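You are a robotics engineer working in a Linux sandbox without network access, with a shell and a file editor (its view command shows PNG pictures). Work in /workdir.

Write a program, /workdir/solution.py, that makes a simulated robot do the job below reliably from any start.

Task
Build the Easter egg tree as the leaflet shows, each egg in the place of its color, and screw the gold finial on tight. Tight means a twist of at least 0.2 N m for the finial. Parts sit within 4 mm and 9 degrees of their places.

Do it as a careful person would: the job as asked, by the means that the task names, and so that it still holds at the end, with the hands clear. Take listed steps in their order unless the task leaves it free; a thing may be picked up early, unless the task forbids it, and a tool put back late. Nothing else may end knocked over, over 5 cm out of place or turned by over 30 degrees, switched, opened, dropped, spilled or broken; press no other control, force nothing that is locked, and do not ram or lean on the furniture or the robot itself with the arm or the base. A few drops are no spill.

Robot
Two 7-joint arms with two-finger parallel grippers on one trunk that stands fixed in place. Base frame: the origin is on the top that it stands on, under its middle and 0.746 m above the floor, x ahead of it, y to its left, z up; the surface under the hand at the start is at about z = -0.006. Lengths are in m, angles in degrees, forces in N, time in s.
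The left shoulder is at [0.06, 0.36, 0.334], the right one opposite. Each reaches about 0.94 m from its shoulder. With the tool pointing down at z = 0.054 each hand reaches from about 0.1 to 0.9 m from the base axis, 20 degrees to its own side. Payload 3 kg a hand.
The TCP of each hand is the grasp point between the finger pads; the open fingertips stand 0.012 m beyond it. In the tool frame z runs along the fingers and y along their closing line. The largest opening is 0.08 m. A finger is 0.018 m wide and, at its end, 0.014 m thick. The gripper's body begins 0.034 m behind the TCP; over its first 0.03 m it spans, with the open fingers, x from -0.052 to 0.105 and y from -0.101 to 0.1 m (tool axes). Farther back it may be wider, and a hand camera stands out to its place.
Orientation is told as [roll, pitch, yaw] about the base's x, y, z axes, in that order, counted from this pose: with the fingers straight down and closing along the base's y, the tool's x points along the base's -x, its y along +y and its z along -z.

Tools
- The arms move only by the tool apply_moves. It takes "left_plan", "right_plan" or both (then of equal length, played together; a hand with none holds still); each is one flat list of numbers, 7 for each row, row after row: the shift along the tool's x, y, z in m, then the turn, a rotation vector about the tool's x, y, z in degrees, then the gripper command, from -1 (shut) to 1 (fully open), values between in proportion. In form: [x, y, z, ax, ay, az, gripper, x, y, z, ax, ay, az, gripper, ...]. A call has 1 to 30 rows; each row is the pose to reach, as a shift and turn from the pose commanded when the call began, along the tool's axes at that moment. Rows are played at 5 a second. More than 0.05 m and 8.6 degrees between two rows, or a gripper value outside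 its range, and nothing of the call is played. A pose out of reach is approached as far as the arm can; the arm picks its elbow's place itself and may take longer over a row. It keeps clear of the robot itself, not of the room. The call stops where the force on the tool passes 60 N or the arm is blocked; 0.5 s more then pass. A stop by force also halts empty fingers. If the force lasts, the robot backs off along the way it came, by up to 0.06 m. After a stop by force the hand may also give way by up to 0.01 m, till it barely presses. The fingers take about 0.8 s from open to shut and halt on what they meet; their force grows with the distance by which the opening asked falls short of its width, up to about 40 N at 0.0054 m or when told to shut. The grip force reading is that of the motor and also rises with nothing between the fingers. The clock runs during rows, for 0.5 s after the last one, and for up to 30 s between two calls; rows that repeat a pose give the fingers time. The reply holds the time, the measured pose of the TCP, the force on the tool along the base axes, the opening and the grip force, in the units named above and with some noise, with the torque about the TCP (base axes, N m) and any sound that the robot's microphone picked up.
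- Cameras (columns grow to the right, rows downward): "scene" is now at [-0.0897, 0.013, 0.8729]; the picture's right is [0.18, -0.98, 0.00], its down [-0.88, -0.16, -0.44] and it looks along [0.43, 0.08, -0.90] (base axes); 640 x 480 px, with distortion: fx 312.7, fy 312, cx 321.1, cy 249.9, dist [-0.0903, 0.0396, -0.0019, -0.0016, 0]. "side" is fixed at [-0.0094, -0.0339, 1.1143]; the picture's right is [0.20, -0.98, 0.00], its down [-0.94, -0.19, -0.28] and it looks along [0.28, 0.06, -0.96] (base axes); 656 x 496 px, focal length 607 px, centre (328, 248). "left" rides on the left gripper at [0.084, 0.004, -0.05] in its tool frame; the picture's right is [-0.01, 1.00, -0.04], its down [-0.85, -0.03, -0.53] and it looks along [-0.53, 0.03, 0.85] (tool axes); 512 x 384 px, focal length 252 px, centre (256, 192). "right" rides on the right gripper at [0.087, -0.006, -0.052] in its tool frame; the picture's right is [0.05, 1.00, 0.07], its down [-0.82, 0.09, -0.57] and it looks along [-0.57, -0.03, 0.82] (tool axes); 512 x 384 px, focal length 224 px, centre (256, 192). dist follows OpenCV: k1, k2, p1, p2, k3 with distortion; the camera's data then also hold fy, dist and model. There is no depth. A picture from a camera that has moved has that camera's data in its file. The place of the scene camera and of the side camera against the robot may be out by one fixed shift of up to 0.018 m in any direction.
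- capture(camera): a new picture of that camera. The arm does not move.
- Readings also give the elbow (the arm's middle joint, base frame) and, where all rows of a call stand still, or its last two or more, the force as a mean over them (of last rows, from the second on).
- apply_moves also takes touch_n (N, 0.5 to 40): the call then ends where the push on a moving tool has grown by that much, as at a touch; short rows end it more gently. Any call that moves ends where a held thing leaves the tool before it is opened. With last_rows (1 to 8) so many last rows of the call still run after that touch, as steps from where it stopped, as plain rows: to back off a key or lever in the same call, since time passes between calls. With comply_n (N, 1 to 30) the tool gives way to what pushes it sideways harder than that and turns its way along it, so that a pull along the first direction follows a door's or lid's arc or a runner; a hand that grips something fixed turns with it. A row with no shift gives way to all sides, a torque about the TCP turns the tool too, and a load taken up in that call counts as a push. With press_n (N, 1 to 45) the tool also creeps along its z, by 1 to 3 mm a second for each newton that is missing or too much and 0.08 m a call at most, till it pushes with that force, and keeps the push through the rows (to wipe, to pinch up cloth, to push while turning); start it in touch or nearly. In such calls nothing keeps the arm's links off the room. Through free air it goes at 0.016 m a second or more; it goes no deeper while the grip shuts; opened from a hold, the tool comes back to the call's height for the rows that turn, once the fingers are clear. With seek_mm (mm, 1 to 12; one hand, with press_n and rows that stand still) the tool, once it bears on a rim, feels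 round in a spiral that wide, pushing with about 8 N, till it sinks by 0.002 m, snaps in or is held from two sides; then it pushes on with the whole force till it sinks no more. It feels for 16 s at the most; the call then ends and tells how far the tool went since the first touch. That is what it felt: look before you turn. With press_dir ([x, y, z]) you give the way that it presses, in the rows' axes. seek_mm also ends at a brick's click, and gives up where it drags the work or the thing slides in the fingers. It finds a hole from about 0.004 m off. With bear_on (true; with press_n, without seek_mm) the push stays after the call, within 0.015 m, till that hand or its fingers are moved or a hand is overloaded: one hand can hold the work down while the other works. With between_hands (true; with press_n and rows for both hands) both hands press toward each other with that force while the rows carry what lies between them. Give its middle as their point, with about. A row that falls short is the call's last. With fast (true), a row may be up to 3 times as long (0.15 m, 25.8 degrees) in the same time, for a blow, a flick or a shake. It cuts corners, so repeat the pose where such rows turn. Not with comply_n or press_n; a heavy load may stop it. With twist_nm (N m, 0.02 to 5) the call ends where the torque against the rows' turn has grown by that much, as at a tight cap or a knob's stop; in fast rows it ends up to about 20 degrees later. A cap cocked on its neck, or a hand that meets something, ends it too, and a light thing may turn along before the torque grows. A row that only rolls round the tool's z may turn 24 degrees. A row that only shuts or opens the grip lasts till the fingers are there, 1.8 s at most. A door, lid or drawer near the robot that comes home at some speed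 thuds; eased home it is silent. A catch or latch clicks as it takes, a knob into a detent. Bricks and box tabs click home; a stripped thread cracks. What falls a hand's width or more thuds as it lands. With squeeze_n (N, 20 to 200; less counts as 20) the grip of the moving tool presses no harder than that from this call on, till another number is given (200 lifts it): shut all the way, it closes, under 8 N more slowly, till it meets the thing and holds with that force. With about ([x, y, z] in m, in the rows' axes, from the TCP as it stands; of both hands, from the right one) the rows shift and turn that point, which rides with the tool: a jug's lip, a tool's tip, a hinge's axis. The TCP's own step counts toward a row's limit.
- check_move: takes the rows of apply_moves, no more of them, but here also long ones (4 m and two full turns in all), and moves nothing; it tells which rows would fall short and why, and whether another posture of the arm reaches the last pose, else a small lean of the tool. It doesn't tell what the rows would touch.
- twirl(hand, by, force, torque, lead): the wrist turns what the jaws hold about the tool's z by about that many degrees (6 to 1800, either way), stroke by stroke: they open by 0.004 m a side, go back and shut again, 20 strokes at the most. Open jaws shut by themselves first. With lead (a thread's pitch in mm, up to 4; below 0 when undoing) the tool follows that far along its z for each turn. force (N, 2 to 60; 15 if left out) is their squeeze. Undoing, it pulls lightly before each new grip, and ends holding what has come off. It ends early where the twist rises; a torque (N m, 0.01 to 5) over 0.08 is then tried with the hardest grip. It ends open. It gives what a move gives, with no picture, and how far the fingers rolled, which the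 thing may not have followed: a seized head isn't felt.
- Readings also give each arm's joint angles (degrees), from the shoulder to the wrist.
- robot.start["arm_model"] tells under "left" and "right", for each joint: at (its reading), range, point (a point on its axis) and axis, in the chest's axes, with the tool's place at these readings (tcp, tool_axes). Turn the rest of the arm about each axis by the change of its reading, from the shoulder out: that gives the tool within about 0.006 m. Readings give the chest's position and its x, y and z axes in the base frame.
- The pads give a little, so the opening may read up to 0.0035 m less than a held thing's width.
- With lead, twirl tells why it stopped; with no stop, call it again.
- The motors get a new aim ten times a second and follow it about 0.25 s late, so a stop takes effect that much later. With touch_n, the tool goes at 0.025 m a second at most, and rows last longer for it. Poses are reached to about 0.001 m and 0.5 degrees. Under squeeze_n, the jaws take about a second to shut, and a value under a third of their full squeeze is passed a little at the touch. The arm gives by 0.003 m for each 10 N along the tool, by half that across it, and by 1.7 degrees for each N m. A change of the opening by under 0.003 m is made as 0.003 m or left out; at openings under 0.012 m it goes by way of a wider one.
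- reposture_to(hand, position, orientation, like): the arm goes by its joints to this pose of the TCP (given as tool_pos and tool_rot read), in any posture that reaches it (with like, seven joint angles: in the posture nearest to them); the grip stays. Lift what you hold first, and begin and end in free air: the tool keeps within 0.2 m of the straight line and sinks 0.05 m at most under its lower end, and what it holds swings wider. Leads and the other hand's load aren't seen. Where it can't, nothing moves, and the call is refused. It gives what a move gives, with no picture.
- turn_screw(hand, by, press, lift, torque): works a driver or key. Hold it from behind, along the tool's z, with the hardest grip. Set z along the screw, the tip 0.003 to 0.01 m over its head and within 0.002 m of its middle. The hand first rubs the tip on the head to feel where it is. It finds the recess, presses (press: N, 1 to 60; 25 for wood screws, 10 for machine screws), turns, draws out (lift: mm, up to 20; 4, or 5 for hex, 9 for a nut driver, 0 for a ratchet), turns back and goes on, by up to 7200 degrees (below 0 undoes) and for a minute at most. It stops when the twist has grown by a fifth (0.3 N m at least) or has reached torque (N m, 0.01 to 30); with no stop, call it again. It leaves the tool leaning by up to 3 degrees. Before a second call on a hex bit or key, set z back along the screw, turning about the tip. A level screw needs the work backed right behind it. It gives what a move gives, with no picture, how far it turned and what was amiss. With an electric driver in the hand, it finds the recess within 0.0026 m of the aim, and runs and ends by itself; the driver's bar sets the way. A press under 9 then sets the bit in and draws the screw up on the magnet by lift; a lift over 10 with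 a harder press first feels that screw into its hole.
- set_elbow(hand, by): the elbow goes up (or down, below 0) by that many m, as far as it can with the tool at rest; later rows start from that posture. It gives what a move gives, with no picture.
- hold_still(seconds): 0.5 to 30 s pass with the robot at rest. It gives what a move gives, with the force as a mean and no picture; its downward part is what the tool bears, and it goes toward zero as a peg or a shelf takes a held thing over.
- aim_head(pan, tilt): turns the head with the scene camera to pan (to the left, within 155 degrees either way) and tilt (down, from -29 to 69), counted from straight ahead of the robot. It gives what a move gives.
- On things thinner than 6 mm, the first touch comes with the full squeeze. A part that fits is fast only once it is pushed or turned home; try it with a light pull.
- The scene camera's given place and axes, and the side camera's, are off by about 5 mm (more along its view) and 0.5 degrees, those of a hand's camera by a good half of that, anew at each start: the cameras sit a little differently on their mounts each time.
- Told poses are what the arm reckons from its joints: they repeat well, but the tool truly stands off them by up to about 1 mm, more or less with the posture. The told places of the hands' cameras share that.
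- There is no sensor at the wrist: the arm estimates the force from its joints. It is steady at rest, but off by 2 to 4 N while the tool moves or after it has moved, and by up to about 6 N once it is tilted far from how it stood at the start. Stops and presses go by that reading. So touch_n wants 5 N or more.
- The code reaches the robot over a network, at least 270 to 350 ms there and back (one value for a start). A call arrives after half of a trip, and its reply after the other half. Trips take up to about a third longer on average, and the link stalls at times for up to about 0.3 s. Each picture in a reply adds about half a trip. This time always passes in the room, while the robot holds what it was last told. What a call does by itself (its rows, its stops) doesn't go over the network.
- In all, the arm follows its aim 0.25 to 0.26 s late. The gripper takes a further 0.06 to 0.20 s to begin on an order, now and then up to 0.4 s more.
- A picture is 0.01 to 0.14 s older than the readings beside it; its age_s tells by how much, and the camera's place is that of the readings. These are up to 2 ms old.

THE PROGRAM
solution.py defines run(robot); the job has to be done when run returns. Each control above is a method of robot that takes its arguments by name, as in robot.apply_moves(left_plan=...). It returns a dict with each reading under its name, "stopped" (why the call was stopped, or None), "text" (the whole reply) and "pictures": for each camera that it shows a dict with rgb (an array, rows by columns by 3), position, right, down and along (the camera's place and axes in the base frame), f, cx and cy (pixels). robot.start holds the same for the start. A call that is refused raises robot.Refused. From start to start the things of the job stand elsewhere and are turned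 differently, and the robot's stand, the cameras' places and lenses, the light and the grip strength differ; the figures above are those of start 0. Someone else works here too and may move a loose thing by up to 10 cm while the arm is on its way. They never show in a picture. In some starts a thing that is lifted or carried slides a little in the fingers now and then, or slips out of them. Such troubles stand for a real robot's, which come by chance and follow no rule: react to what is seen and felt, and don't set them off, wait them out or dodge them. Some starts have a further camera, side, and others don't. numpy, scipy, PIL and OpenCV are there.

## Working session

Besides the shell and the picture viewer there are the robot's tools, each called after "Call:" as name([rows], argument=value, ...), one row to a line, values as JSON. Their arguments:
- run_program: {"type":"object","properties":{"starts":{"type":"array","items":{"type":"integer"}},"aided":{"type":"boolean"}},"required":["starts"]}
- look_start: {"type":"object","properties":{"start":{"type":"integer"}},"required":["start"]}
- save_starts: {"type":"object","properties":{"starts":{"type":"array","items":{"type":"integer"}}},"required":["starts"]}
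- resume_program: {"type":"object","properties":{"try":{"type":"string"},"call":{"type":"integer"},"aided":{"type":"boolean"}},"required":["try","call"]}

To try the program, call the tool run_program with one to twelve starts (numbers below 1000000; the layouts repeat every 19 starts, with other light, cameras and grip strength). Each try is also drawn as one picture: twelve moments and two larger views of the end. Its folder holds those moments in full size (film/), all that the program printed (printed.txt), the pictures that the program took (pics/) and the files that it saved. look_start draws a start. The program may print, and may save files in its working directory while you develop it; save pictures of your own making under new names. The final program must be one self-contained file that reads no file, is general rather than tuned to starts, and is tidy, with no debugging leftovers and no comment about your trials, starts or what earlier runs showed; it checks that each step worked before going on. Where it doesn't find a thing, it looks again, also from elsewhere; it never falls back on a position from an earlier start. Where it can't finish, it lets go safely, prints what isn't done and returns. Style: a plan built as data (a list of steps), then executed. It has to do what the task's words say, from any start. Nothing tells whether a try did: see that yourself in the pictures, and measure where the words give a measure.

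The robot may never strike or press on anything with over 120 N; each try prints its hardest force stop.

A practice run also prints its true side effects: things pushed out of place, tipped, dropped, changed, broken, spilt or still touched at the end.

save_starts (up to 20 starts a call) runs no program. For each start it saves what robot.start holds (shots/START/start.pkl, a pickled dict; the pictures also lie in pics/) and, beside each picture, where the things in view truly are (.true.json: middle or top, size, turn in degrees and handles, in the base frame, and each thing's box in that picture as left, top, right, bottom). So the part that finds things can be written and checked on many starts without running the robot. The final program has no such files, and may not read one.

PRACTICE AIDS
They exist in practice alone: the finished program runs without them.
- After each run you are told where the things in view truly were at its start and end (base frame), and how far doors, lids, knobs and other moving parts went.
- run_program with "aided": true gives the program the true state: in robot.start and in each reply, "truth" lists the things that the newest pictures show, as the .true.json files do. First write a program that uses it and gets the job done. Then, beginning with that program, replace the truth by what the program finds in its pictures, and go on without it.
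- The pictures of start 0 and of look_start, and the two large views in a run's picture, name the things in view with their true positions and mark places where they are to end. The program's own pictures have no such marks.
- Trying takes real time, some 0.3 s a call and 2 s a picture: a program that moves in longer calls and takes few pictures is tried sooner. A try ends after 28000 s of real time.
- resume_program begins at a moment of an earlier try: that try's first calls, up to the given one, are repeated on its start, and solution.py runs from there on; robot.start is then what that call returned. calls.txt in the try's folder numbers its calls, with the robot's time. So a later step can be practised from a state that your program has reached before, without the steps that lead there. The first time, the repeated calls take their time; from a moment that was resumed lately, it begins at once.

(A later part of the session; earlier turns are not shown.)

```bash
cd /workdir && sed -n 1,536p src/p7_hands.py
```

```text
# ---------------------------------------------------------------- choosing how to take and to put

@dataclass(eq=False)
class Goal:
    """Where a thing is to be let go, and from how far above it comes down."""
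    pose: Pose
    rise: float
    on_tree: bool = False
    rigid: bool = False  # whether a round thing has to keep its turn about its own axis
    costs: dict = field(default_factory=dict)

    def seats(self, shape, hold):
        """The tool's poses that bring a held shape here."""
        if shape.kind == "branch":
            return [self.pose @ Pose(turn(EZ, yaw)) @ hold.inv for yaw in (0, 180)]
        if self.rigid:
            return [self.pose @ hold.inv]
        yaws = range(0, 360, 15) if self.pose.z[2] > 0.9 else heading(self.pose.z) + np.array([0, 180])
        leans = (0,) if self.on_tree or angle_between(hold.z, -EZ) < 25 else (0, 8, 16)
        return [self.tool(shape, hold, tool_axes(yaw), lean) for yaw in yaws for lean in leans]

    def tool(self, shape, hold, near, lean=20):
        """The tool's pose, turned least from the axes near, that brings a held shape here. On the ground it may lean."""
        if shape.kind == "branch" or self.rigid:
            return min(self.seats(shape, hold), key=Pose(near).angle_to)
        R = swing(near @ hold.z, self.pose.z) @ near
        if self.on_tree:
            return Pose(R, self.pose.p - R @ hold.p)
        R = Pose(R).toward(Pose(near), lean / max(Pose(R).angle_to(Pose(near)), lean, 1)).R
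        return Pose(R, self.pose.p + (shape.depth_below(R @ hold.R) - shape.depth_below(self.pose.R)) * EZ - R @ hold.p)


@dataclass
class Way:
    """Poses for the tool to go through, the last being where the fingers shut or open."""
    arm: Arm
    path: list
    opening: float
    width: float
    onward: list = field(default_factory=list)
    posture: np.ndarray = None


def grips(shape, pose, anyhow):
    """(cost, tool pose, width between the fingers) for each way of gripping a shape; anyhow adds those unfit for mounting it."""
    if shape.kind == "branch":
        return branch_grips(shape, pose, anyhow)
    width, waist = 2 * shape.radius, pose(shape.waist * EZ)
    if pose.z[2] > 0.95:
        found = [(lift / 6, Pose(tool_axes(yaw, tilt), waist + lift * MM * EZ), width)
                 for yaw in range(0, 360, 15) for tilt in range(-30, 61, 10) for lift in (2, 5.5)]
    else:
        found = [((lift + along) / 8, Pose(tool_axes(yaw, tilt), waist + (lift * EZ + along * pose.z) * MM), width)
                 for yaw in (heading(pose.z), heading(-pose.z)) for tilt in range(-35, 61, 5)
                 for lift in (1.5, 3.5, 5.5) for along in (0, 5)]
    return found + (skew_grips(shape, pose) if anyhow else [])


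def branch_grips(shape, pose, anyhow):
    """Grips across a branch's bar or a round end, or from any side on a peg."""
    (radius, _, top), (bar, end, peg) = shape.peg, shape.radius * np.array([1.13, 1.75, 0.37])
    spots = [(out / 0.08, out, bar) for out in np.arange(0.026, radius - 0.02, 0.007)] + [(3 if anyhow else 9, radius, end)]
    leans = [(cost, tool_axes(180, tilt)) for cost, tilt in ((0.4, 0), (0.1, -10), (0.1, -20), (1.2, -30), (1, -40))]
    leans += [(0.5, tool_axes(0, tilt)) for tilt in (40, 50, 60) if anyhow]
    found = [(cost + more + lift / 8, Pose(axes, (out, 0, lift * MM)), width)
             for cost, out, width in spots for more, axes in leans for lift in (2, 5, 8, 10)]
    if anyhow and pose.z[2] > 0:
        found += [(8, Pose(tool_axes(yaw), (radius, 0, top + 13.5 * MM)), peg) for yaw in range(0, 360, 30)]
    up = turn(EX, 0 if pose.z[2] > 0 else 180)
    return [(cost, pose @ Pose(up @ turn(EZ, side)) @ grip, width) for cost, grip, width in found for side in (0, 180)]


def skew_grips(shape, pose):
    """Grips of a round shape from any side, for where there is little room."""
    skin, found = pose(shape.skin), []
    for skew, roll in itertools.product(range(0, 180, 15), (0, -12, 12)):
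        frame = turn(EZ, heading(pose.z) + skew) @ turn(EX, roll)
        across = skin @ frame[:, 1]
        middle = np.mean([skin[np.abs(across - end) < 1.5 * MM].mean(0) for end in (across.min(), across.max())], axis=0)
        askew = min(1, 2 * abs(frame[:, 1] @ pose.z))
        for flip, tilt in itertools.product((0, 180), range(-30, 71, 10)):
            R = frame @ tool_axes(flip, tilt)
            for lift, back in (0.5, 0), (3, 0), (5.5, 0), (2, 6.5):
                cost = abs(roll) / 6 + (1 + 2 * askew) * (1 + lift / 8 + back / 4)
                found.append((cost, Pose(R, middle + (lift * EZ - back * R[:, 2]) * MM), round(np.ptp(across), 3)))
    return found


def crowding(gaps, least, ample):
    """The cost of clearances: none where they are ample, endless below the least."""
    return np.where(gaps < least, np.inf, 2.5 * np.maximum(0, 1 - gaps / ample) ** 2).sum(-1)


class Planner:
    LEAST, AMPLE = np.array([3, 0]) * MM, np.array([22, 8]) * MM  # round the hand's body and round the fingers
    HARD = 8  # the cost from which a way counts as cramped

    def __init__(self, bench, arms, reserved=NO_BALLS):
        self.bench, self.arms, self.reserved = bench, arms, reserved

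    def best_way(self, thing, options, paths, sequel=None):
        """The cheapest Way among (cost, arm, last pose, width) options.

        paths gives the (cost, path, onward poses, load) that lead to a last pose, and sequel the cost of what comes after.
        """
        around = self.bench.obstacles([thing], ground=False) + Obstacles(balls=[self.reserved])
        ground, sifted = self.bench.ground(), []
        spare = 0 if thing.state == "held" else 0.8 * MM
        least = self.LEAST + spare
        for arm, width in {(option[1], option[3]): None for option in options}:
            costs, poses = zip(*[(cost, pose) for cost, whose, pose, wide in options if whose is arm and wide == width])
            R, p = stacked(poses)
            costs = costs + arm.misgivings(R, p)
            under_body = arm.hand.body_gap(R, p, ground) - MM
            for extra, opening in (0, width + 14 * MM), (0.7, width + 6.5 * MM):
                high = np.nonzero(np.minimum(under_body, arm.hand.finger_gap(R, p, ground, opening)) > 0.5 * MM + spare)[0]
                if len(high):
                    tight = crowding(arm.hand_gaps(R[high], p[high], around, opening)[:, :2], least, self.AMPLE)
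                    sifted += [(costs[k] + extra + more, arm, poses[k], opening, width) for k, more in zip(high, tight)]

        def look_ahead(arm, last, _, width):
            return sequel(arm, last, width) if sequel else 0, None

        def judge(arm, last, opening, width):
            for cost, path, onward, load in paths(arm, last):
                gaps = arm.hand_gaps(*stacked(densify(path + onward, 0.012)), around, opening, load)
                if (gaps[:, :2] >= least).all() and gaps[:, 2].min() >= min(gaps[-1, 2], 0) - MM:
                    found = arm.posture_for(path + onward, around + ground)
                    there = arm.hand_gaps(*stacked([last]), around, opening)[0]
                    cost += np.subtract(*crowding(np.array([gaps.min(0), there])[:, :2], least, self.AMPLE))
                    return found and (cost + found[0], Way(arm, path, opening, width, onward, found[1]))
            return None

        return cheapest(sifted, look_ahead, judge)

    def to_take(self, thing, goal=None, pose=None, arms=None, yaw=0.0):
        """(cost, Way) for taking a thing so that it can be put at the goal, or be turned by yaw where it is; or None."""
        pose = pose or thing.pose

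        def paths(arm, grip):
            load = placed(grip.inv @ pose, thing.shape.balls) if thing.state != "built" else NO_BALLS
            for cost, lift, away in (0, 14, -grip.z), (0.2, 14, EZ), (1, 2, unit(-grip.z * (1, 1, 0.02))):
                path = [grip.shifted(lift * MM * EZ + 0.055 * away), grip.shifted(lift * MM * EZ), grip]
                yield cost, path, [tool.turned_about(pose.p, turn(EZ, yaw)) for tool in path[::-1] if yaw], load

        def cost_to_put(arm, grip, width, exact=False):
            hold = grip.inv @ pose
            along = hold.inv.p[0 if thing.kind == "branch" else 2]
            key = arm.side, round(abs(along) / 0.004), *np.round(20 * (hold.R.ravel() if goal.rigid else hold.z))
            if exact or key not in goal.costs:
                goal.costs[key] = (self.to_put(arm, thing, hold, width, goal) or (np.inf,))[0]
            return goal.costs[key]

        ways = grips(thing.shape, pose, anyhow=not (goal and goal.on_tree))
        if goal and not goal.rigid:
            ways = [way for way in ways if abs(way[1].y @ pose.z) < 0.24]
        if not ways:
            return None
        tools, itself = stacked([way[1] for way in ways]), Obstacles(balls=[placed(pose, thing.shape.balls)])
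        options = [(cost + 0.3 * arm.parked, arm, grip, width) for arm in arms or self.arms
                   for (cost, grip, width), gap in zip(ways, arm.hand.body_gap(*tools, itself)) if gap > 3 * MM]
        while True:
            found = self.best_way(thing, options, paths, goal and cost_to_put)
            if not (found and goal) or np.isfinite(cost_to_put(found[1].arm, found[1].path[-1], found[1].width, exact=True)):
                return found

    def to_put(self, arm, thing, hold, width, goal):
        """(cost, Way) for putting a held thing at the goal, or None."""
        def paths(arm, seat):
            above = seat.shifted(goal.rise * EZ)
            for cost, away in (0, -seat.z), (0.5, EZ):
                looks = [above.shifted(0.05 * away + aside * seat.y) for aside in ((0.022, -0.018) if goal.on_tree else (0,))]
                yield cost, [*looks, above, seat], [seat.shifted(0.06 * away)], NO_BALLS

        options = []
        for seat in goal.seats(thing.shape, hold):
            tilt = np.degrees(np.arctan2(seat.x[2], -seat.z[2]))
            liked, allowed = {"egg": (30, 75), "bead": (0, 36), "finial": (0, 3), "branch": (-15, 40)}[thing.kind]
            if not goal.on_tree or abs(tilt - liked) < allowed:
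                lean = angle_between(seat.R @ hold.z, goal.pose.z)
                options.append((abs(tilt - liked) / 25 if goal.on_tree else abs(tilt) / 60 + lean / 10, arm, seat, width))
        return self.best_way(thing, options, paths)

    def free_spots(self, thing, count=8, shunned=NO_BALLS):
        """Places on the mat or the table with room round them, the best first."""
        bench = self.bench
        points = lattice(bench.mat, (-0.28, -0.44), (0.15, 0.44), 0.015).reshape(-1, 3)
        points[:, 2] = bench.floor(points)
        around = bench.obstacles([thing], ground=False) + Obstacles(balls=[swollen(fixed_parts(self.arms), 0.08), shunned])
        flat = np.ptp(bench.floor(points[:, None] + 0.03 * circle(8)), axis=1) == 0
        points = points[flat & (around.gap(points + 0.008 * EZ) > 0.022) & (length(points - bench.stand.pose.p) > 0.2)]
        off_mat = 1.5 if thing.kind == "bead" else 0.3  # a bead hardly shows on the bare table
        cost = (length(points - thing.pose.p) + 2 * np.abs(points[:, 1]) + off_mat * (points[:, 2] < bench.mat.p[2])
                - 30 * np.minimum(around.gap(points + 0.05 * EZ), 0.08))
        points, chosen = points[np.argsort(cost)], []
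        while len(points) and len(chosen) < count:
            chosen.append(points[0])
            points = points[length(points - points[0]) > 0.07]
        return chosen

    def has_room(self, thing, pose):
        balls = placed(pose, thing.shape.balls)
        around, under = (obstacles.gap(balls[:, :3]) - balls[:, 3]
                         for obstacles in (self.bench.obstacles([thing], ground=False), self.bench.ground()))
        return around.min() > 3 * MM and under.min() > -3 * MM

    def to_set_aside(self, thing, goal, shunned):
        """A Way to take a thing and a Goal on free ground, from where it is easier to bring to the goal; or None."""
        def standing_up():
            for spot, yaw in itertools.product(spots, (90, 0, 45, 135) if thing.kind == "branch" else (0,)):
                standing = resting(thing.shape, spot, turn(EZ, yaw))
                if self.has_room(thing, standing.pose) and self.to_take(thing, goal, standing.pose):
                    if found := self.to_take(thing, standing):
                        yield *found, standing

        def as_it_lies():
            for spot, yaw in itertools.product(spots[:4], range(0, 360, 60)):
                lying = resting(thing.shape, spot, turn(EZ, yaw) @ thing.pose.R, rigid=True)
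                later = self.to_take(thing, resting(thing.shape, spot, np.eye(3)), lying.pose)
                if later and later[0] < self.HARD and (found := self.to_take(thing, lying)):
                    yield found[0] + 2, found[1], lying

        spots = self.free_spots(thing, shunned=shunned)
        choices = list(itertools.islice(standing_up(), 1))
        if not thing.upright and not (choices and choices[0][0] < self.HARD):
            choices += itertools.islice(as_it_lies(), 1)
        return min(choices, key=lambda choice: choice[0])[1:] if choices else None


def resting(shape, spot, R, rigid=False):
    return Goal(Pose(R, spot + shape.depth_below(R) * EZ), 14 * MM, rigid=rigid)


# ---------------------------------------------------------------- taking and putting

class Handler:
    """Moves one thing at a time, and knows how to get the hand clear at any moment."""

    SQUEEZE = {"branch": 40, "bead": 30, "egg": 30, "finial": 30}
    NUDGES = np.vstack([np.zeros((2, 3)), 1.3 * MM * circle(5), 2.4 * MM * circle(7)])

    def __init__(self, eyes, planner):
        self.eyes, self.finder, self.planner = eyes, eyes.finder, planner
        self.arm = self.way = self.thing = self.hold = self.width = self.lay = None
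        self.way_out = []

    def follow(self, arm, thing, path):
        """Looks at the thing that is to be taken, and carries the path over to where it is seen."""
        before, picture = thing.pose, self.eyes.capture(arm)
        self.finder.check_neighbours(thing, picture)
        if not self.finder.look_again(thing, picture) or length(thing.pose.p - before.p) > 7 * MM:
            raise Trouble(f"the {thing.name} is not where it was")
        if self.eyes.bench.having("lost"):
            raise Trouble("something nearby is not where it was")
        axis = 0 if thing.kind == "branch" else 2
        yaw = heading(thing.pose.R[:, axis]) - heading(before.R[:, axis]) if abs(before.R[2, axis]) < 0.9 else 0
        return [pose.turned_about(before.p, turn(EZ, yaw)).shifted(thing.pose.p - before.p) for pose in path]

    def take(self, thing, way):
        self.arm = arm = way.arm
        self.way = way
        arm.open_to(way.opening)
        arm.travel(way.posture)
        path = self.follow(arm, thing, way.path)
        for k in 1, 2:
            self.way_out = path[:k][::-1]
            if arm.feel(path[k], touch=8) and length(arm.tool.p - path[2].p) > 2 * MM:
                thing.state = "lost"
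                raise Trouble(f"the hand met something on its way to the {thing.name}")
        path = self.follow(arm, thing, path)
        arm.trim(path[2])
        arm.shut(self.SQUEEZE[thing.kind])
        if not -5 * MM < arm.width - way.width < 2.5 * MM:
            thing.state = "lost"
            arm.open_to(way.opening)
            raise Trouble(f"the fingers did not close on the {thing.name}")
        hold = arm.tool.inv @ thing.pose
        if hold.angle_to(squared(thing.shape, hold)) < 11:
            hold = squared(thing.shape, hold)
        self.thing, self.width, self.lay, thing.state = thing, way.width, thing.pose, "held"
        self.set_hold(hold)
        self.withdraw()

    def set_hold(self, hold):
        self.hold, self.arm.load = hold, placed(hold, self.thing.shape.balls)

    def withdraw(self):
        poses, self.way_out = self.way_out, []
        if poses:
            self.arm.move(*poses, step=0.014)

    def look_past_load(self):
        """A picture, after measuring in it how the held thing sits now."""
        arm, thing = self.arm, self.thing
        picture = self.eyes.capture(arm)
        thing.pose = arm.tool @ self.hold
        if not self.finder.in_hand(thing, picture, arm.tool):
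            print(f"The {thing.name} is hard to make out in the hand.")
        self.set_hold(arm.tool.inv @ thing.pose)
        return picture

    def approach(self, goal, sight):
        """Brings the held thing near the goal, which sight corrects from the pictures. Gives the Way and the true seat."""
        arm, thing = self.arm, self.thing
        for _ in range(4):
            found = self.planner.to_put(arm, thing, self.hold, self.width, goal)
            if not found:
                break
            self.way = way = found[1]
            arm.travel(way.posture)
            pictures = []
            for k, pose in enumerate(way.path[:-2]):
                if k:
                    arm.move(pose)
                pictures.append(self.look_past_load())
            if sight:
                goal.pose = sight(pictures)
            seat = goal.tool(thing.shape, self.hold, way.path[-1].R)
            if seat.angle_to(way.path[-1]) < 4 and length(seat.p - way.path[-1].p) < 4 * MM:
                return way, seat
        raise Trouble(f"the {thing.name} cannot be put down as it sits in the hand")

    def lower(self, goal, sight=None, slack=3 * MM, tries=1):
        """Lowers the held thing till it bears, at most slack above the goal. Gives the Way."""
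        arm = self.arm
        for nudge in self.NUDGES[:tries]:
            way, seat = self.approach(goal, sight)
            above = seat.shifted(nudge + goal.rise * EZ)
            self.way_out = [above, way.path[-3]]
            arm.move(above.shifted(5 * MM * EZ), above, step=0.014)
            arm.trim(above)
            heights = [goal.rise - 18 * MM, 0] if self.thing.kind == "branch" and goal.on_tree else [0]
            if all(self.sinks(goal, seat, height, slack) for height in heights):
                return way
            self.withdraw()
        raise Trouble(f"the {self.thing.name} does not go down to its place")

    def sinks(self, goal, seat, height, slack):
        """Feels down to a height over the seat; tells whether the hand got there and the thing went along."""
        arm, thing, before = self.arm, self.thing, self.hold
        depth = arm.tool.p[2] - seat.p[2] - height + 2 * MM
        touch, step = 8 if thing.kind == "branch" else 6, 0.005 if goal.rise > 0.03 else 0.002
        arm.feel(arm.aim.shifted(-depth * EZ), touch, step)
        thing.pose = arm.tool @ before
        if arm.tool.p[2] - seat.p[2] - height > slack:
            return False
        if goal.on_tree:
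            self.look_past_load()
        return (arm.tool.R @ (self.hold.p - before.p))[2] < slack + MM and angle_between(self.hold.z, before.z) < 12

    def let_go(self, way, state):
        arm, thing = self.arm, self.thing
        self.thing, self.way, thing.state, arm.load = None, None, state, NO_BALLS
        self.way_out = [arm.aim.shifted(way.onward[0].p - way.path[-1].p)]
        arm.open_to(way.opening)
        self.withdraw()

    def put_down(self, goal):
        """Sets the held thing on the ground, and sees how it has come to rest."""
        thing = self.thing
        self.let_go(self.lower(goal, slack=6 * MM), "lost")
        picture = self.eyes.capture(self.arm)
        found = self.finder.recognise(thing.shape, goal.pose(thing.shape.waist * EZ), [picture], thing.colour) \
            if thing.kind != "branch" else self.finder.fit(thing, [picture], leeway(3, 3))
        if found.support > 0.5:
            thing.pose, thing.state = found.pose, "loose"
        self.eyes.search()

    def set_aside(self, thing, goal=None):
        """Moves a thing to where it is easier to take, or else one of the things that hem it in."""
        room = 0.12 + thing.shape.reach
        near = [other for other in self.eyes.bench.having("loose")
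                if other is not thing and other.kind != "branch" and length(other.pose.p - thing.pose.p) < room]
        near.sort(key=lambda other: length(other.pose.p - thing.pose.p))
        for moved, later, shunned in [(thing, goal, NO_BALLS), *((other, None, [(*thing.pose.p, room)]) for other in near)]:
            found = self.planner.to_take(moved) and self.planner.to_set_aside(moved, later, shunned)
            if found:
                self.take(moved, found[0])
                return self.put_down(found[1])
            if thing.doubt():
                break
        raise Trouble(f"the {thing.name} cannot be taken as it seems to lie")

    def fetch(self, things, goal):
        """Takes whichever of these things is easiest to bring to the goal, moving it first if need be."""
        for _ in range(6):
            loose = [thing for thing in things if thing.state == "loose"]
            ways = [(*found, thing) for thing in loose if (found := self.planner.to_take(thing, goal))]
            if ways:
                _, way, thing = min(ways, key=lambda entry: entry[0])
                return self.take(thing, way)
            if not loose:
                for thing in set(things) & set(self.eyes.bench.having("gone")):
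                    thing.state = "lost"
                raise Trouble("the part for it is not to be found")
            self.set_aside(min(loose, key=lambda thing: (self.planner.to_take(thing) or (99,))[0] - 2 * thing.upright), goal)
        raise Trouble("the part does not come to stand so that it can be taken")

    def blame(self):
        """Notes the way on which the trouble arose, so that another one is preferred next time."""
        if self.way:
            self.way.arm.failures.append(self.way.path[-1])
        self.way = None

    def get_clear(self):
        """Backs the hand out from wherever it is, and sets down what it still holds."""
        thing = self.thing
        try:
            self.withdraw()
            if thing and len(self.arm.load):
                self.put_down(self.nearest_rest())
        finally:
            if self.thing and not len(self.arm.load):
                self.thing, thing.state, thing.pose = None, "lost", self.arm.tool @ self.hold

    def nearest_rest(self):
        """A Goal on free ground for the held thing: standing, or else as it lay, or else as it hangs under the hand."""
        thing, spots = self.thing, self.planner.free_spots(self.thing, 14)
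        options = [(rank / 3, resting(thing.shape, spot, np.eye(3))) for rank, spot in enumerate(spots)]
        options += [(cost + rank / 3, resting(thing.shape, spot, turn(EZ, yaw) @ R, rigid=True))
                    for cost, R in ((3, self.lay.R), (12, DOWN @ self.hold.R))
                    for rank, spot in enumerate(spots) for yaw in range(0, 360, 45)]

        def judge(goal):
            found = self.planner.has_room(thing, goal.pose) and self.planner.to_put(self.arm, thing, self.hold, self.width, goal)
            return found and (found[0], goal)

        best = cheapest(options, judge, near_enough=2.5)
        if not best:
            raise Trouble(f"there is no room to set the {thing.name} down")
        return best[1]

    def give_up(self):
        """Lowers what the hand still holds, just where it is, till it bears; and lets go."""
        if self.thing:
            arm, above = self.arm, self.arm.aim
            arm.feel(above.shifted((self.eyes.bench.floor(above.p) - above.p[2]) * EZ))
            self.let_go(Way(arm, [arm.aim], self.width + 14 * MM, self.width, [above]), "lost")


class Screwing:
    """Turns a finial that the hand grips on its stud, stroke by stroke. The hand bears down, so that the mat holds the stand."""

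    LEAD = 1.25 * MM / 360
    FREE, SNUG, TIGHT, HARDEST = 0.15, 0.22, 0.3, 0.75  # N m; tight is more than is asked, since the readings are rough
    FEWEST, MOST = 3.3 * 360, 8 * 360  # degrees for which a well started finial runs free
    STROKE, PULL, PULLS = 40, 16, 8  # degrees of a free stroke and of a short pull, and the pulls that draw the stack together
    LIGHT, FIRM = 8 * MM, 11 * MM  # the arm's give under pushes of about 18 and 25 N
    STRAY = 0.3  # the share of that by which the arm gives outward, away from its shoulder
    YIELD = 0.005 * MM  # how far the hand follows a push from the side, for each newton and degree
    DRAG = 1.3  # degrees by which tightening turns each branch against the one below it

    def __init__(self, arm, centre):
        self.arm, self.centre, self.hold, self.width = arm, centre, arm.tool.local(centre), arm.width
        self.downward = self.STRAY * level(heading(arm.linkage.shoulder - centre)) - EZ
        self.turned = 0.0

    def poise(self, push=0.0):
        """Aims the hand upright at the finial, or so much lower."""
        arm = self.arm
        upright, sunk = swing(arm.aim.z, -EZ) @ arm.aim.R, np.clip(self.turned * self.LEAD, 0, 7 * MM)
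        poised = Pose(upright, self.centre - sunk * EZ - upright @ self.hold + push * self.downward)
        if length(poised.p - arm.aim.p) > 0.3 * MM or poised.angle_to(arm.aim) > 0.3:
            arm.play(densify([arm.aim, poised], 4 * MM)[1:])

    def take_hold(self, sense, room, push):
        """Shuts the fingers and bears down. Open fingers roll back first if the wrist has less room than that."""
        arm = self.arm
        if length(arm.tool.p - arm.aim.p) > 1.2 * MM:
            arm.aim = arm.tool
        if arm.grip:
            self.poise()
            if arm.roll_room(sense) < room:
                arm.roll(arm.aim.p, -sense * arm.roll_room(-sense))
        arm.shut(200)
        if abs(arm.width - self.width) > 3 * MM:
            raise Trouble("the finial has left the stud")
        self.poise(push)

    def stroke(self, degrees):
        """Rolls the hand. It lets the stud lead it, so as not to drag the tree about, and learns from that where the stud is."""
        arm, flat = self.arm, EX + EY
        shift = abs(degrees) * self.YIELD * flat * arm.force - degrees * self.LEAD * EZ
        self.turned += arm.roll(arm.aim(self.hold), degrees, shift)
        self.centre = self.centre + abs(degrees) / 240 * flat * (arm.tool(self.hold) - self.centre)

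    def release(self):
        """Opens the fingers and ends the push. Gives the twist that the fingers bore."""
        bearing = self.arm.twist()
        self.arm.open_to(self.width + 12 * MM)
        idle, self.hold = self.arm.twist(), self.hold * EZ
        self.poise()
        return bearing - idle

    def pull(self, degrees, stroke, hardest, push):
        """Turns with one grip, by so many degrees at most, feeling the twist after each stroke. Gives the last twist."""
        self.take_hold(1, min(degrees, 120), push)
        idle = self.arm.twist()
        for _ in range(int(min(degrees, self.arm.roll_room(1)) // stroke)):
            if self.arm.twist() - idle < hardest:
                self.stroke(stroke)
        return self.release()

    def run_down(self, most, stroke):
        """Turns the finial while it runs free, up to so many degrees in all. Tells whether it has begun to bear."""
        for _ in range(40):
            if self.turned + stroke > most:
                break
            pulls = (most - self.turned, stroke), (self.PULL / 2, self.PULL / 4)
            if all(self.pull(*sizes, self.SNUG, self.FIRM) > self.FREE for sizes in pulls):
                return True
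        return False

    def tighten(self):
        """Draws the stack together while the other hand holds the tree. Tells whether the finial has come tight."""
        twists = [0.0]
        while len(twists) < 40:
            twists.append(self.pull(self.PULL, self.PULL / 4, self.HARDEST, self.LIGHT))
            twist = np.median(twists[-3:])
            drawn = np.sum(np.array(twists[-self.PULLS - 2:]) > self.FREE)
            firm = twist > self.TIGHT or min(twists[-6:]) > 0.8 * self.TIGHT
            if drawn >= self.PULLS and firm or drawn >= self.PULLS / 2 and twist > 0.9 * self.HARDEST:
                print(f"The finial takes {twist:.2f} N m.")
                return True
        return False

    def undo(self):
        """Turns the finial off its thread again. The fingers end shut on it."""
        for _ in range(10):
            if self.turned > -90:
                self.release()
                self.take_hold(-1, 120, self.LIGHT)
                for _ in range(int(self.arm.roll_room(-1) // self.STROKE)):
                    self.stroke(-self.STROKE)
        self.poise()
```

```bash
cd /workdir && cat src/p8_job.py
```

```text
# ---------------------------------------------------------------- building the tree

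@dataclass(eq=False)
class Step:
    """One entry of the plan: the action, the parts that would do, and their seat on the stand or on an earlier step's part."""
    text: str
    action: object
    parts: list = field(default_factory=list)
    seat: Pose = None
    on: "Step" = None
    vital: bool = False  # whether the later steps depend on it
    thing: Thing = None
    tried: int = 0
    done: bool = False


class Builder:
    TRIES = 12
    SQUARE = 2 * MM  # how far the pegs of a straight branch may be from their places

    def __init__(self, robot):
        self.robot = robot
        self.arms = [Arm(robot, side) for side in SIDES]
        self.arms[0].other, self.arms[1].other = self.arms[::-1]
        self.eyes = Eyes(robot, self.arms)
        self.bench = self.finder = self.planner = self.handler = None
        self.plan = []
        self.turned_whole = False  # whether the tree was last handled by its finial, which turns the stand too

    def prepare(self):
        """Surveys the bench, reads the leaflet and draws up the plan."""
        pictures = self.eyes.survey()
        self.bench, self.finder = self.eyes.bench, self.eyes.finder
        self.plan = make_plan(self.bench.kit, self.eyes.read_leaflet(pictures))
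        self.bench.things = list(dict.fromkeys(thing for step in self.plan for thing in step.parts))
        self.finder.find_lost(pictures)
        self.eyes.search()
        self.planner = Planner(self.bench, self.arms)
        self.handler = Handler(self.eyes, self.planner)

    def carry_out(self):
        for k, step in enumerate(self.plan):
            if all(earlier.done for earlier in self.plan[:k] if earlier.vital):
                self.attempt(step)

    def attempt(self, step):
        """Carries out a step. After a trouble it looks anew at how things stand, and tries again."""
        for step.tried in range(self.TRIES):
            try:
                self.handler.get_clear()
                pictures = self.measure_tree() if step.tried else []
                if not (step.thing and step.thing.state == "lost" and self.sits(step, pictures)):
                    self.eyes.search()
                    step.action(self, step)
                step.done = True
            except Exception as trouble:
                print(f"To {step.text}: {trouble}.")
                self.handler.blame()
            if step.done:
                break
        return step.done

    def ensure(self, step):
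        """Carries out an earlier step again if its part is no longer in its place."""
        step.done = self.confirm(step, self.measure_tree())
        if not (step.done or self.attempt(step)):
            raise Trouble(f"the {step.thing.name} is not in its place")

    def finish(self):
        """Lets go, brings the hands clear and tells what is not done."""
        chores = [self.handler.get_clear, self.handler.give_up] if self.handler else []
        for chore in chores + [arm.park for arm in self.arms]:
            try:
                chore()
            except Exception as trouble:
                print(f"To come clear: {trouble}.")
        undone = [step.text for step in self.plan if not step.done] if self.plan else ["build the tree"]
        print("Not done: " + "; ".join(undone) if undone else "The tree is built and its finial is tight.")

    # -- where things belong, and whether they are there

    def place(self, step):
        """Where a step's part belongs, as the tree stands now."""
        place = self.bench.stand.pose @ step.seat
        if step.on and step.on.thing.kind == "branch":
            branch = step.on.thing
            pegs = branch.pose([branch.shape.peg, branch.shape.peg * (-1, 1, 1)])
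            place.p = min(pegs, key=lambda peg: length(peg - place.p)) + step.parts[0].shape.foot * EZ
        return place

    def askew(self, step):
        """By how many degrees a step's branch is turned from its place."""
        return wrap(heading(step.thing.pose.x) - heading(self.place(step).x), 180)

    def straight(self, step):
        return abs(np.radians(self.askew(step))) * step.thing.shape.peg[0] < self.SQUARE

    def sight_post(self, pictures):
        """Corrects the tree's place by the stand, or by the top bead once the post is hidden."""
        stand = self.bench.stand
        beads = self.bench.built("bead")[::-1]
        for mark in [beads[0], stand] if len(beads) == len(Kit.PEG_RADII) else [stand, *beads]:
            found = self.finder.fit(mark, pictures, leeway((2, 2, 0.6), 0))
            if found.support > Finder.SURE:
                return self.bench.move_tree(found.pose.p - mark.pose.p)
        raise Trouble("the tree is not where it was")

    def sight_part(self, part, pictures, degrees=1.5):
        found = self.finder.fit(part, pictures, leeway((1.2, 1.2, 0.8), (0.4, 0.4, degrees)))
        if found.support > Finder.SURE:
            part.pose = found.pose
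        return found.support > Finder.SURE

    def measure_tree(self):
        """Looks at the tree from several sides, and measures where it stands and how it is turned. Gives the pictures.

        The round stand is taken to have turned with the branches only if it has slid, or if the finial was turned.
        """
        stand, before, arm = self.bench.stand, self.bench.stand.pose, min(self.arms, key=lambda arm: arm.parked)
        pictures = self.eyes.round_tree(arm, 0.11, 0.27, 50, (90, 40, -20))
        for ring in range(7):
            found = max((self.finder.fit(stand, pictures, leeway((6, 6, 0.5), 0), stand.pose.shifted(shift))
                         for shift in circle(6 * ring + 1) * ring * 0.018), key=Fit.evidence)
            if found.support > Finder.SURE + 0.1:
                self.bench.move_tree(found.pose.p - stand.pose.p)
                break
        if branches := self.bench.built("branch"):
            lowest = branches[0]
            found = max((self.finder.fit(lowest, pictures, leeway(1, (0.3, 0.3, 3)), lowest.pose @ Pose(turn(EZ, yaw)))
                         for yaw in range(-48, 49, 8)), key=Fit.evidence)
            yaw = wrap(heading(found.pose.x) - heading(lowest.pose.x))
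            if found.support > Finder.SURE:
                self.bench.move_tree(yaw=yaw)
        if length(stand.pose.p - before.p) < 3 * MM and not self.turned_whole:
            stand.pose.R = before.R
        for branch in branches:
            self.sight_part(branch, pictures, 4)
        return pictures

    def sits(self, step, pictures):
        """Whether the pictures show a step's part in its place; None if they do not show enough of that place."""
        thing, place = step.thing, self.place(step)
        degrees, yaws = ((1.5, 1.5, 3), range(-30, 31, 5)) if thing.kind == "branch" else ((2, 2, 0), [0])
        found = max((self.finder.fit(thing, pictures, leeway((1.5, 1.5, 2), degrees), place @ Pose(turn(EZ, yaw)))
                     for yaw in yaws), key=Fit.evidence)
        if found.count < 25:
            return None
        if thing.kind == "finial":  # it may be anywhere along its thread
            place.p[2] += np.clip(found.pose.p[2] - place.p[2], -3 * MM, 3 * MM)
        if found.support < Finder.SURE or length(found.pose.p - place.p) > 3.5 * MM or angle_between(found.pose.z, place.z) > 8:
            return False
        yaw = wrap(heading(found.pose.x) - heading(place.x))
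        thing.pose, thing.state = place @ Pose(turn(EZ, yaw)), "built"
        return True

    def confirm(self, step, pictures=()):
        """Whether a step's part is in its place, by these pictures or else by more. If not, the part is lost."""
        if not (self.sits(step, pictures) or self.sits(step, self.measure_tree())):
            step.thing.state = "lost"
        return step.thing.state == "built"

    # -- the actions

    def clear_ground(self, _):
        """Moves away what the growing tree would cover or put out of reach, and stands the finial up while there is room."""
        stand = self.bench.stand.pose
        tree = np.vstack([placed(stand @ step.seat, step.parts[0].shape.balls) for step in self.plan if step.seat])
        shade = Obstacles(balls=[tree * (1, 1, 0, 1)])
        for thing in self.bench.things:
            if thing.kind != "branch" and thing.state == "loose":
                now, later = ((Planner(self.bench, self.arms, balls).to_take(thing) or (99,))[0] for balls in (NO_BALLS, tree))
                lying = thing.kind == "finial" and not thing.upright and now < Planner.HARD
                if lying or later > max(3, now + 1) or shade.gap(thing.pose.p[None] * (1, 1, 0))[0] < 0.04:
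                    self.handler.set_aside(thing)

    def mount(self, step, goal, sight, slack):
        self.handler.fetch(step.parts, goal)
        step.thing = self.handler.thing
        return self.handler.lower(goal, sight, slack, tries=7)

    def leave(self, step, way):
        self.handler.let_go(way, "lost")
        step.thing.pose, step.thing.state = self.place(step), "built"
        if not self.confirm(step, [self.eyes.capture(way.arm)]):
            raise Trouble(f"the {step.thing.name} is not seen in its place")

    def over_post(self, step, height):
        """A Goal on the post at this height, and a sight for it."""
        def sight(pictures):
            self.sight_post(pictures)
            return self.bench.stand.pose @ seat

        seat = Pose(step.seat.R, height * EZ)
        rise = self.bench.kit.stand.top + step.parts[0].shape.foot + 5 * MM - height
        return Goal(self.bench.stand.pose @ seat, rise, on_tree=True), sight

    def thread_branch(self, step):
        self.leave(step, self.mount(step, *self.over_post(step, step.seat.p[2]), slack=4 * MM))

    def straighten(self, step):
        """Turns a branch back that has swung on the post."""
        branch, yaw = step.on.thing, -self.askew(step.on)
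        if not self.straight(step.on):
            self.turned_whole = False
            with self.part_held([branch], self.arms, yaw=yaw) as way:
                way.arm.feel(way.arm.aim.turned_about(branch.pose.p, turn(EZ, yaw)), touch=8)
                branch.pose = branch.pose @ Pose(turn(EZ, yaw))
            self.ensure(step.on)
            if not self.straight(step.on):
                raise Trouble(f"the {branch.name} is still askew")

    def look_over(self, _):
        self.measure_tree()

    def thread_bead(self, step):
        """The bead is led down the post as far as the hand's palm allows, and slides the rest."""
        height = max(step.seat.p[2], self.bench.kit.stand.top - 28 * MM)
        self.leave(step, self.mount(step, *self.over_post(step, height), slack=5 * MM))

    def set_egg(self, step):
        def sight(pictures):
            if not self.sight_part(step.on.thing, pictures):
                self.sight_post(pictures)
            return self.place(step)

        goal = Goal(self.place(step), Kit.PEG * self.bench.kit.mm + 4 * MM, on_tree=True)
        self.leave(step, self.mount(step, goal, sight, slack=3 * MM))

    def over_stud(self, step):
        return self.over_post(step, step.seat.p[2] + Kit.THREAD / 2 * self.bench.kit.mm)

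    def start_finial(self, step):
        """Gives the finial its first turns. One that binds, or does not sink, is taken off again to be started anew."""
        way = self.mount(step, *self.over_stud(step), slack=3 * MM)
        screwing, self.turned_whole = Screwing(way.arm, step.thing.pose.p), True
        try:
            binds = screwing.run_down(Screwing.FEWEST, Screwing.STROKE)
            self.handler.look_past_load()
            amiss = binds or step.thing.pose.p[2] > screwing.centre[2] - MM
            if amiss:
                screwing.undo()
        except Exception:
            self.handler.let_go(way, "lost")
            raise
        if amiss:
            raise Trouble("the finial does not run down its thread")
        self.leave(step, way)

    def tighten_finial(self, step):
        """One hand runs the finial down, and only then the other one takes hold: a loose branch would be turned by that."""
        if step.tried:
            self.ensure(step.on)
        finial, arm = step.on.thing, min(self.arms, key=lambda arm: arm.parked)
        with self.part_held([finial], [arm.other] if step.tried else self.arms, goal=self.over_stud(step.on)[0]) as way:
            screwing, self.turned_whole = Screwing(way.arm, finial.pose.p), True
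            if screwing.run_down(Screwing.MOST, Screwing.PULL):
                with self.tree_held(way.arm.other):
                    step.done = screwing.tighten()
        if not step.done:
            raise Trouble("the finial does not come tight")

    @contextmanager
    def tree_held(self, arm):
        """Holds the tree by the end of a low branch, so that it does not turn with the finial."""
        turner = arm.other
        turner.staying, turner.load = True, np.vstack([ball_ring(0.085, z, 0.032, 18) for z in (-0.062, -0.12)])
        try:
            with self.part_held(self.bench.built("branch")[:2], [arm]):
                yield
        finally:
            turner.staying, turner.load = False, NO_BALLS

    @contextmanager
    def part_held(self, parts, arms, **purpose):
        """Grips whichever of these parts on the tree is easiest to get at for the purpose (see to_take). Gives the Way."""
        def sighted_path():
            self.sight_part(part, [self.eyes.capture(arm)], 2 if part.kind == "branch" else 0)
            return [part.pose @ before.inv @ pose for pose in way.path]

        ways = [(*found, part) for part in parts if (found := self.planner.to_take(part, arms=arms, **purpose))]
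        if not ways:
            raise Trouble(f"no free hand can reach the {parts[0].name}")
        _, way, part = min(ways, key=lambda entry: entry[0])
        arm, before, self.handler.way = way.arm, part.pose, way
        arm.open_to(way.opening)
        arm.travel(way.posture)
        start, near, grip = sighted_path()
        try:
            if arm.feel(near, touch=8) or arm.feel(grip, touch=8):
                raise Trouble(f"the hand met something on its way to the {part.name}")
            start, near, grip = sighted_path()
            arm.trim(grip)
            arm.shut(30)
            if abs(arm.width - way.width) > 5 * MM:
                raise Trouble(f"the fingers did not close on the {part.name}")
            yield way
        finally:
            arm.open_to(way.opening)
            rolled = turn(EZ, heading(arm.aim.y) - heading(grip.y))
            arm.move(*(pose.turned_about(part.pose.p, rolled) for pose in (near, start)), step=0.014)

    def inspect(self, _):
        """A last look at every part; an egg that is not in its place is set again."""
        pictures = self.measure_tree()
        for step in self.plan:
            if step.action is Builder.straighten:
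                step.done = abs(self.askew(step.on)) < 9
            elif step.done and step.thing and self.sits(step, pictures) is False and not self.confirm(step):
                step.done = False
                if step.action is Builder.set_egg:
                    self.attempt(step)


def make_plan(kit, layout):
    """The steps in the leaflet's order. The layout gives each branch's heading on the sheet and its eggs' colours."""
    def seat(height, yaw=0.0, out=0.0):
        return Pose(turn(EZ, yaw), (height * EZ + out * level(yaw)) * kit.mm)

    def look():
        return Step("look how the branches stand", Builder.look_over)

    beads = [Thing("bead", kit.bead, WOOD) for _ in layout]
    eggs = [Thing(colour_name(colour) + " egg", kit.egg, colour) for _, colours in layout for colour in colours]
    frame, squaring, trimming = [], [], []
    for tier, (size, shape, (drawn, colours)) in enumerate(zip(("longest", "long", "short", "shortest"), kit.branches, layout)):
        yaw, top = drawn - 90 + tier * Screwing.DRAG, Kit.COLLAR + tier * Kit.PITCH + Kit.BAR
        branch = Step(f"thread on the {size} branch", Builder.thread_branch, [Thing(size + " branch", shape, WHITE)],
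                      seat(top - Kit.BAR / 2, yaw), vital=True)
        bead = Step(f"thread a bead on the {size} branch", Builder.thread_bead, beads,
                    seat(top + kit.bead.foot / kit.mm), vital=True)
        frame += [branch, Step(f"straighten the {size} branch", Builder.straighten, on=branch), bead]
        squaring.append(Step(f"keep the {size} branch straight", Builder.straighten, on=branch))
        for end, colour in zip((0, 180), colours):
            trimming.append(Step(f"set the {colour_name(colour)} egg on the {size} branch", Builder.set_egg,
                                 [egg for egg in eggs if hue_gap(egg.colour, colour) < 20],
                                 seat(top + kit.egg.foot / kit.mm, yaw + end, Kit.PEG_RADII[tier]), on=branch))
    finial = Step("start the finial on its thread", Builder.start_finial, [Thing("finial", kit.finial, GOLD)],
                  seat(Kit.COLLAR + len(layout) * Kit.PITCH + Kit.THREAD / 2 + kit.finial.foot / kit.mm), vital=True)
    return [Step("clear the ground round the stand", Builder.clear_ground), *frame, look(), finial, look(), *squaring,
            Step("screw the finial tight", Builder.tighten_finial, on=finial, vital=True), look(), *trimming,
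            Step("look the tree over", Builder.inspect)]


def run(robot):
    builder = Builder(robot)
    try:
        builder.prepare()
        builder.carry_out()
    except Exception as trouble:
        print(f"Cannot go on: {trouble}.")
    builder.finish()
```

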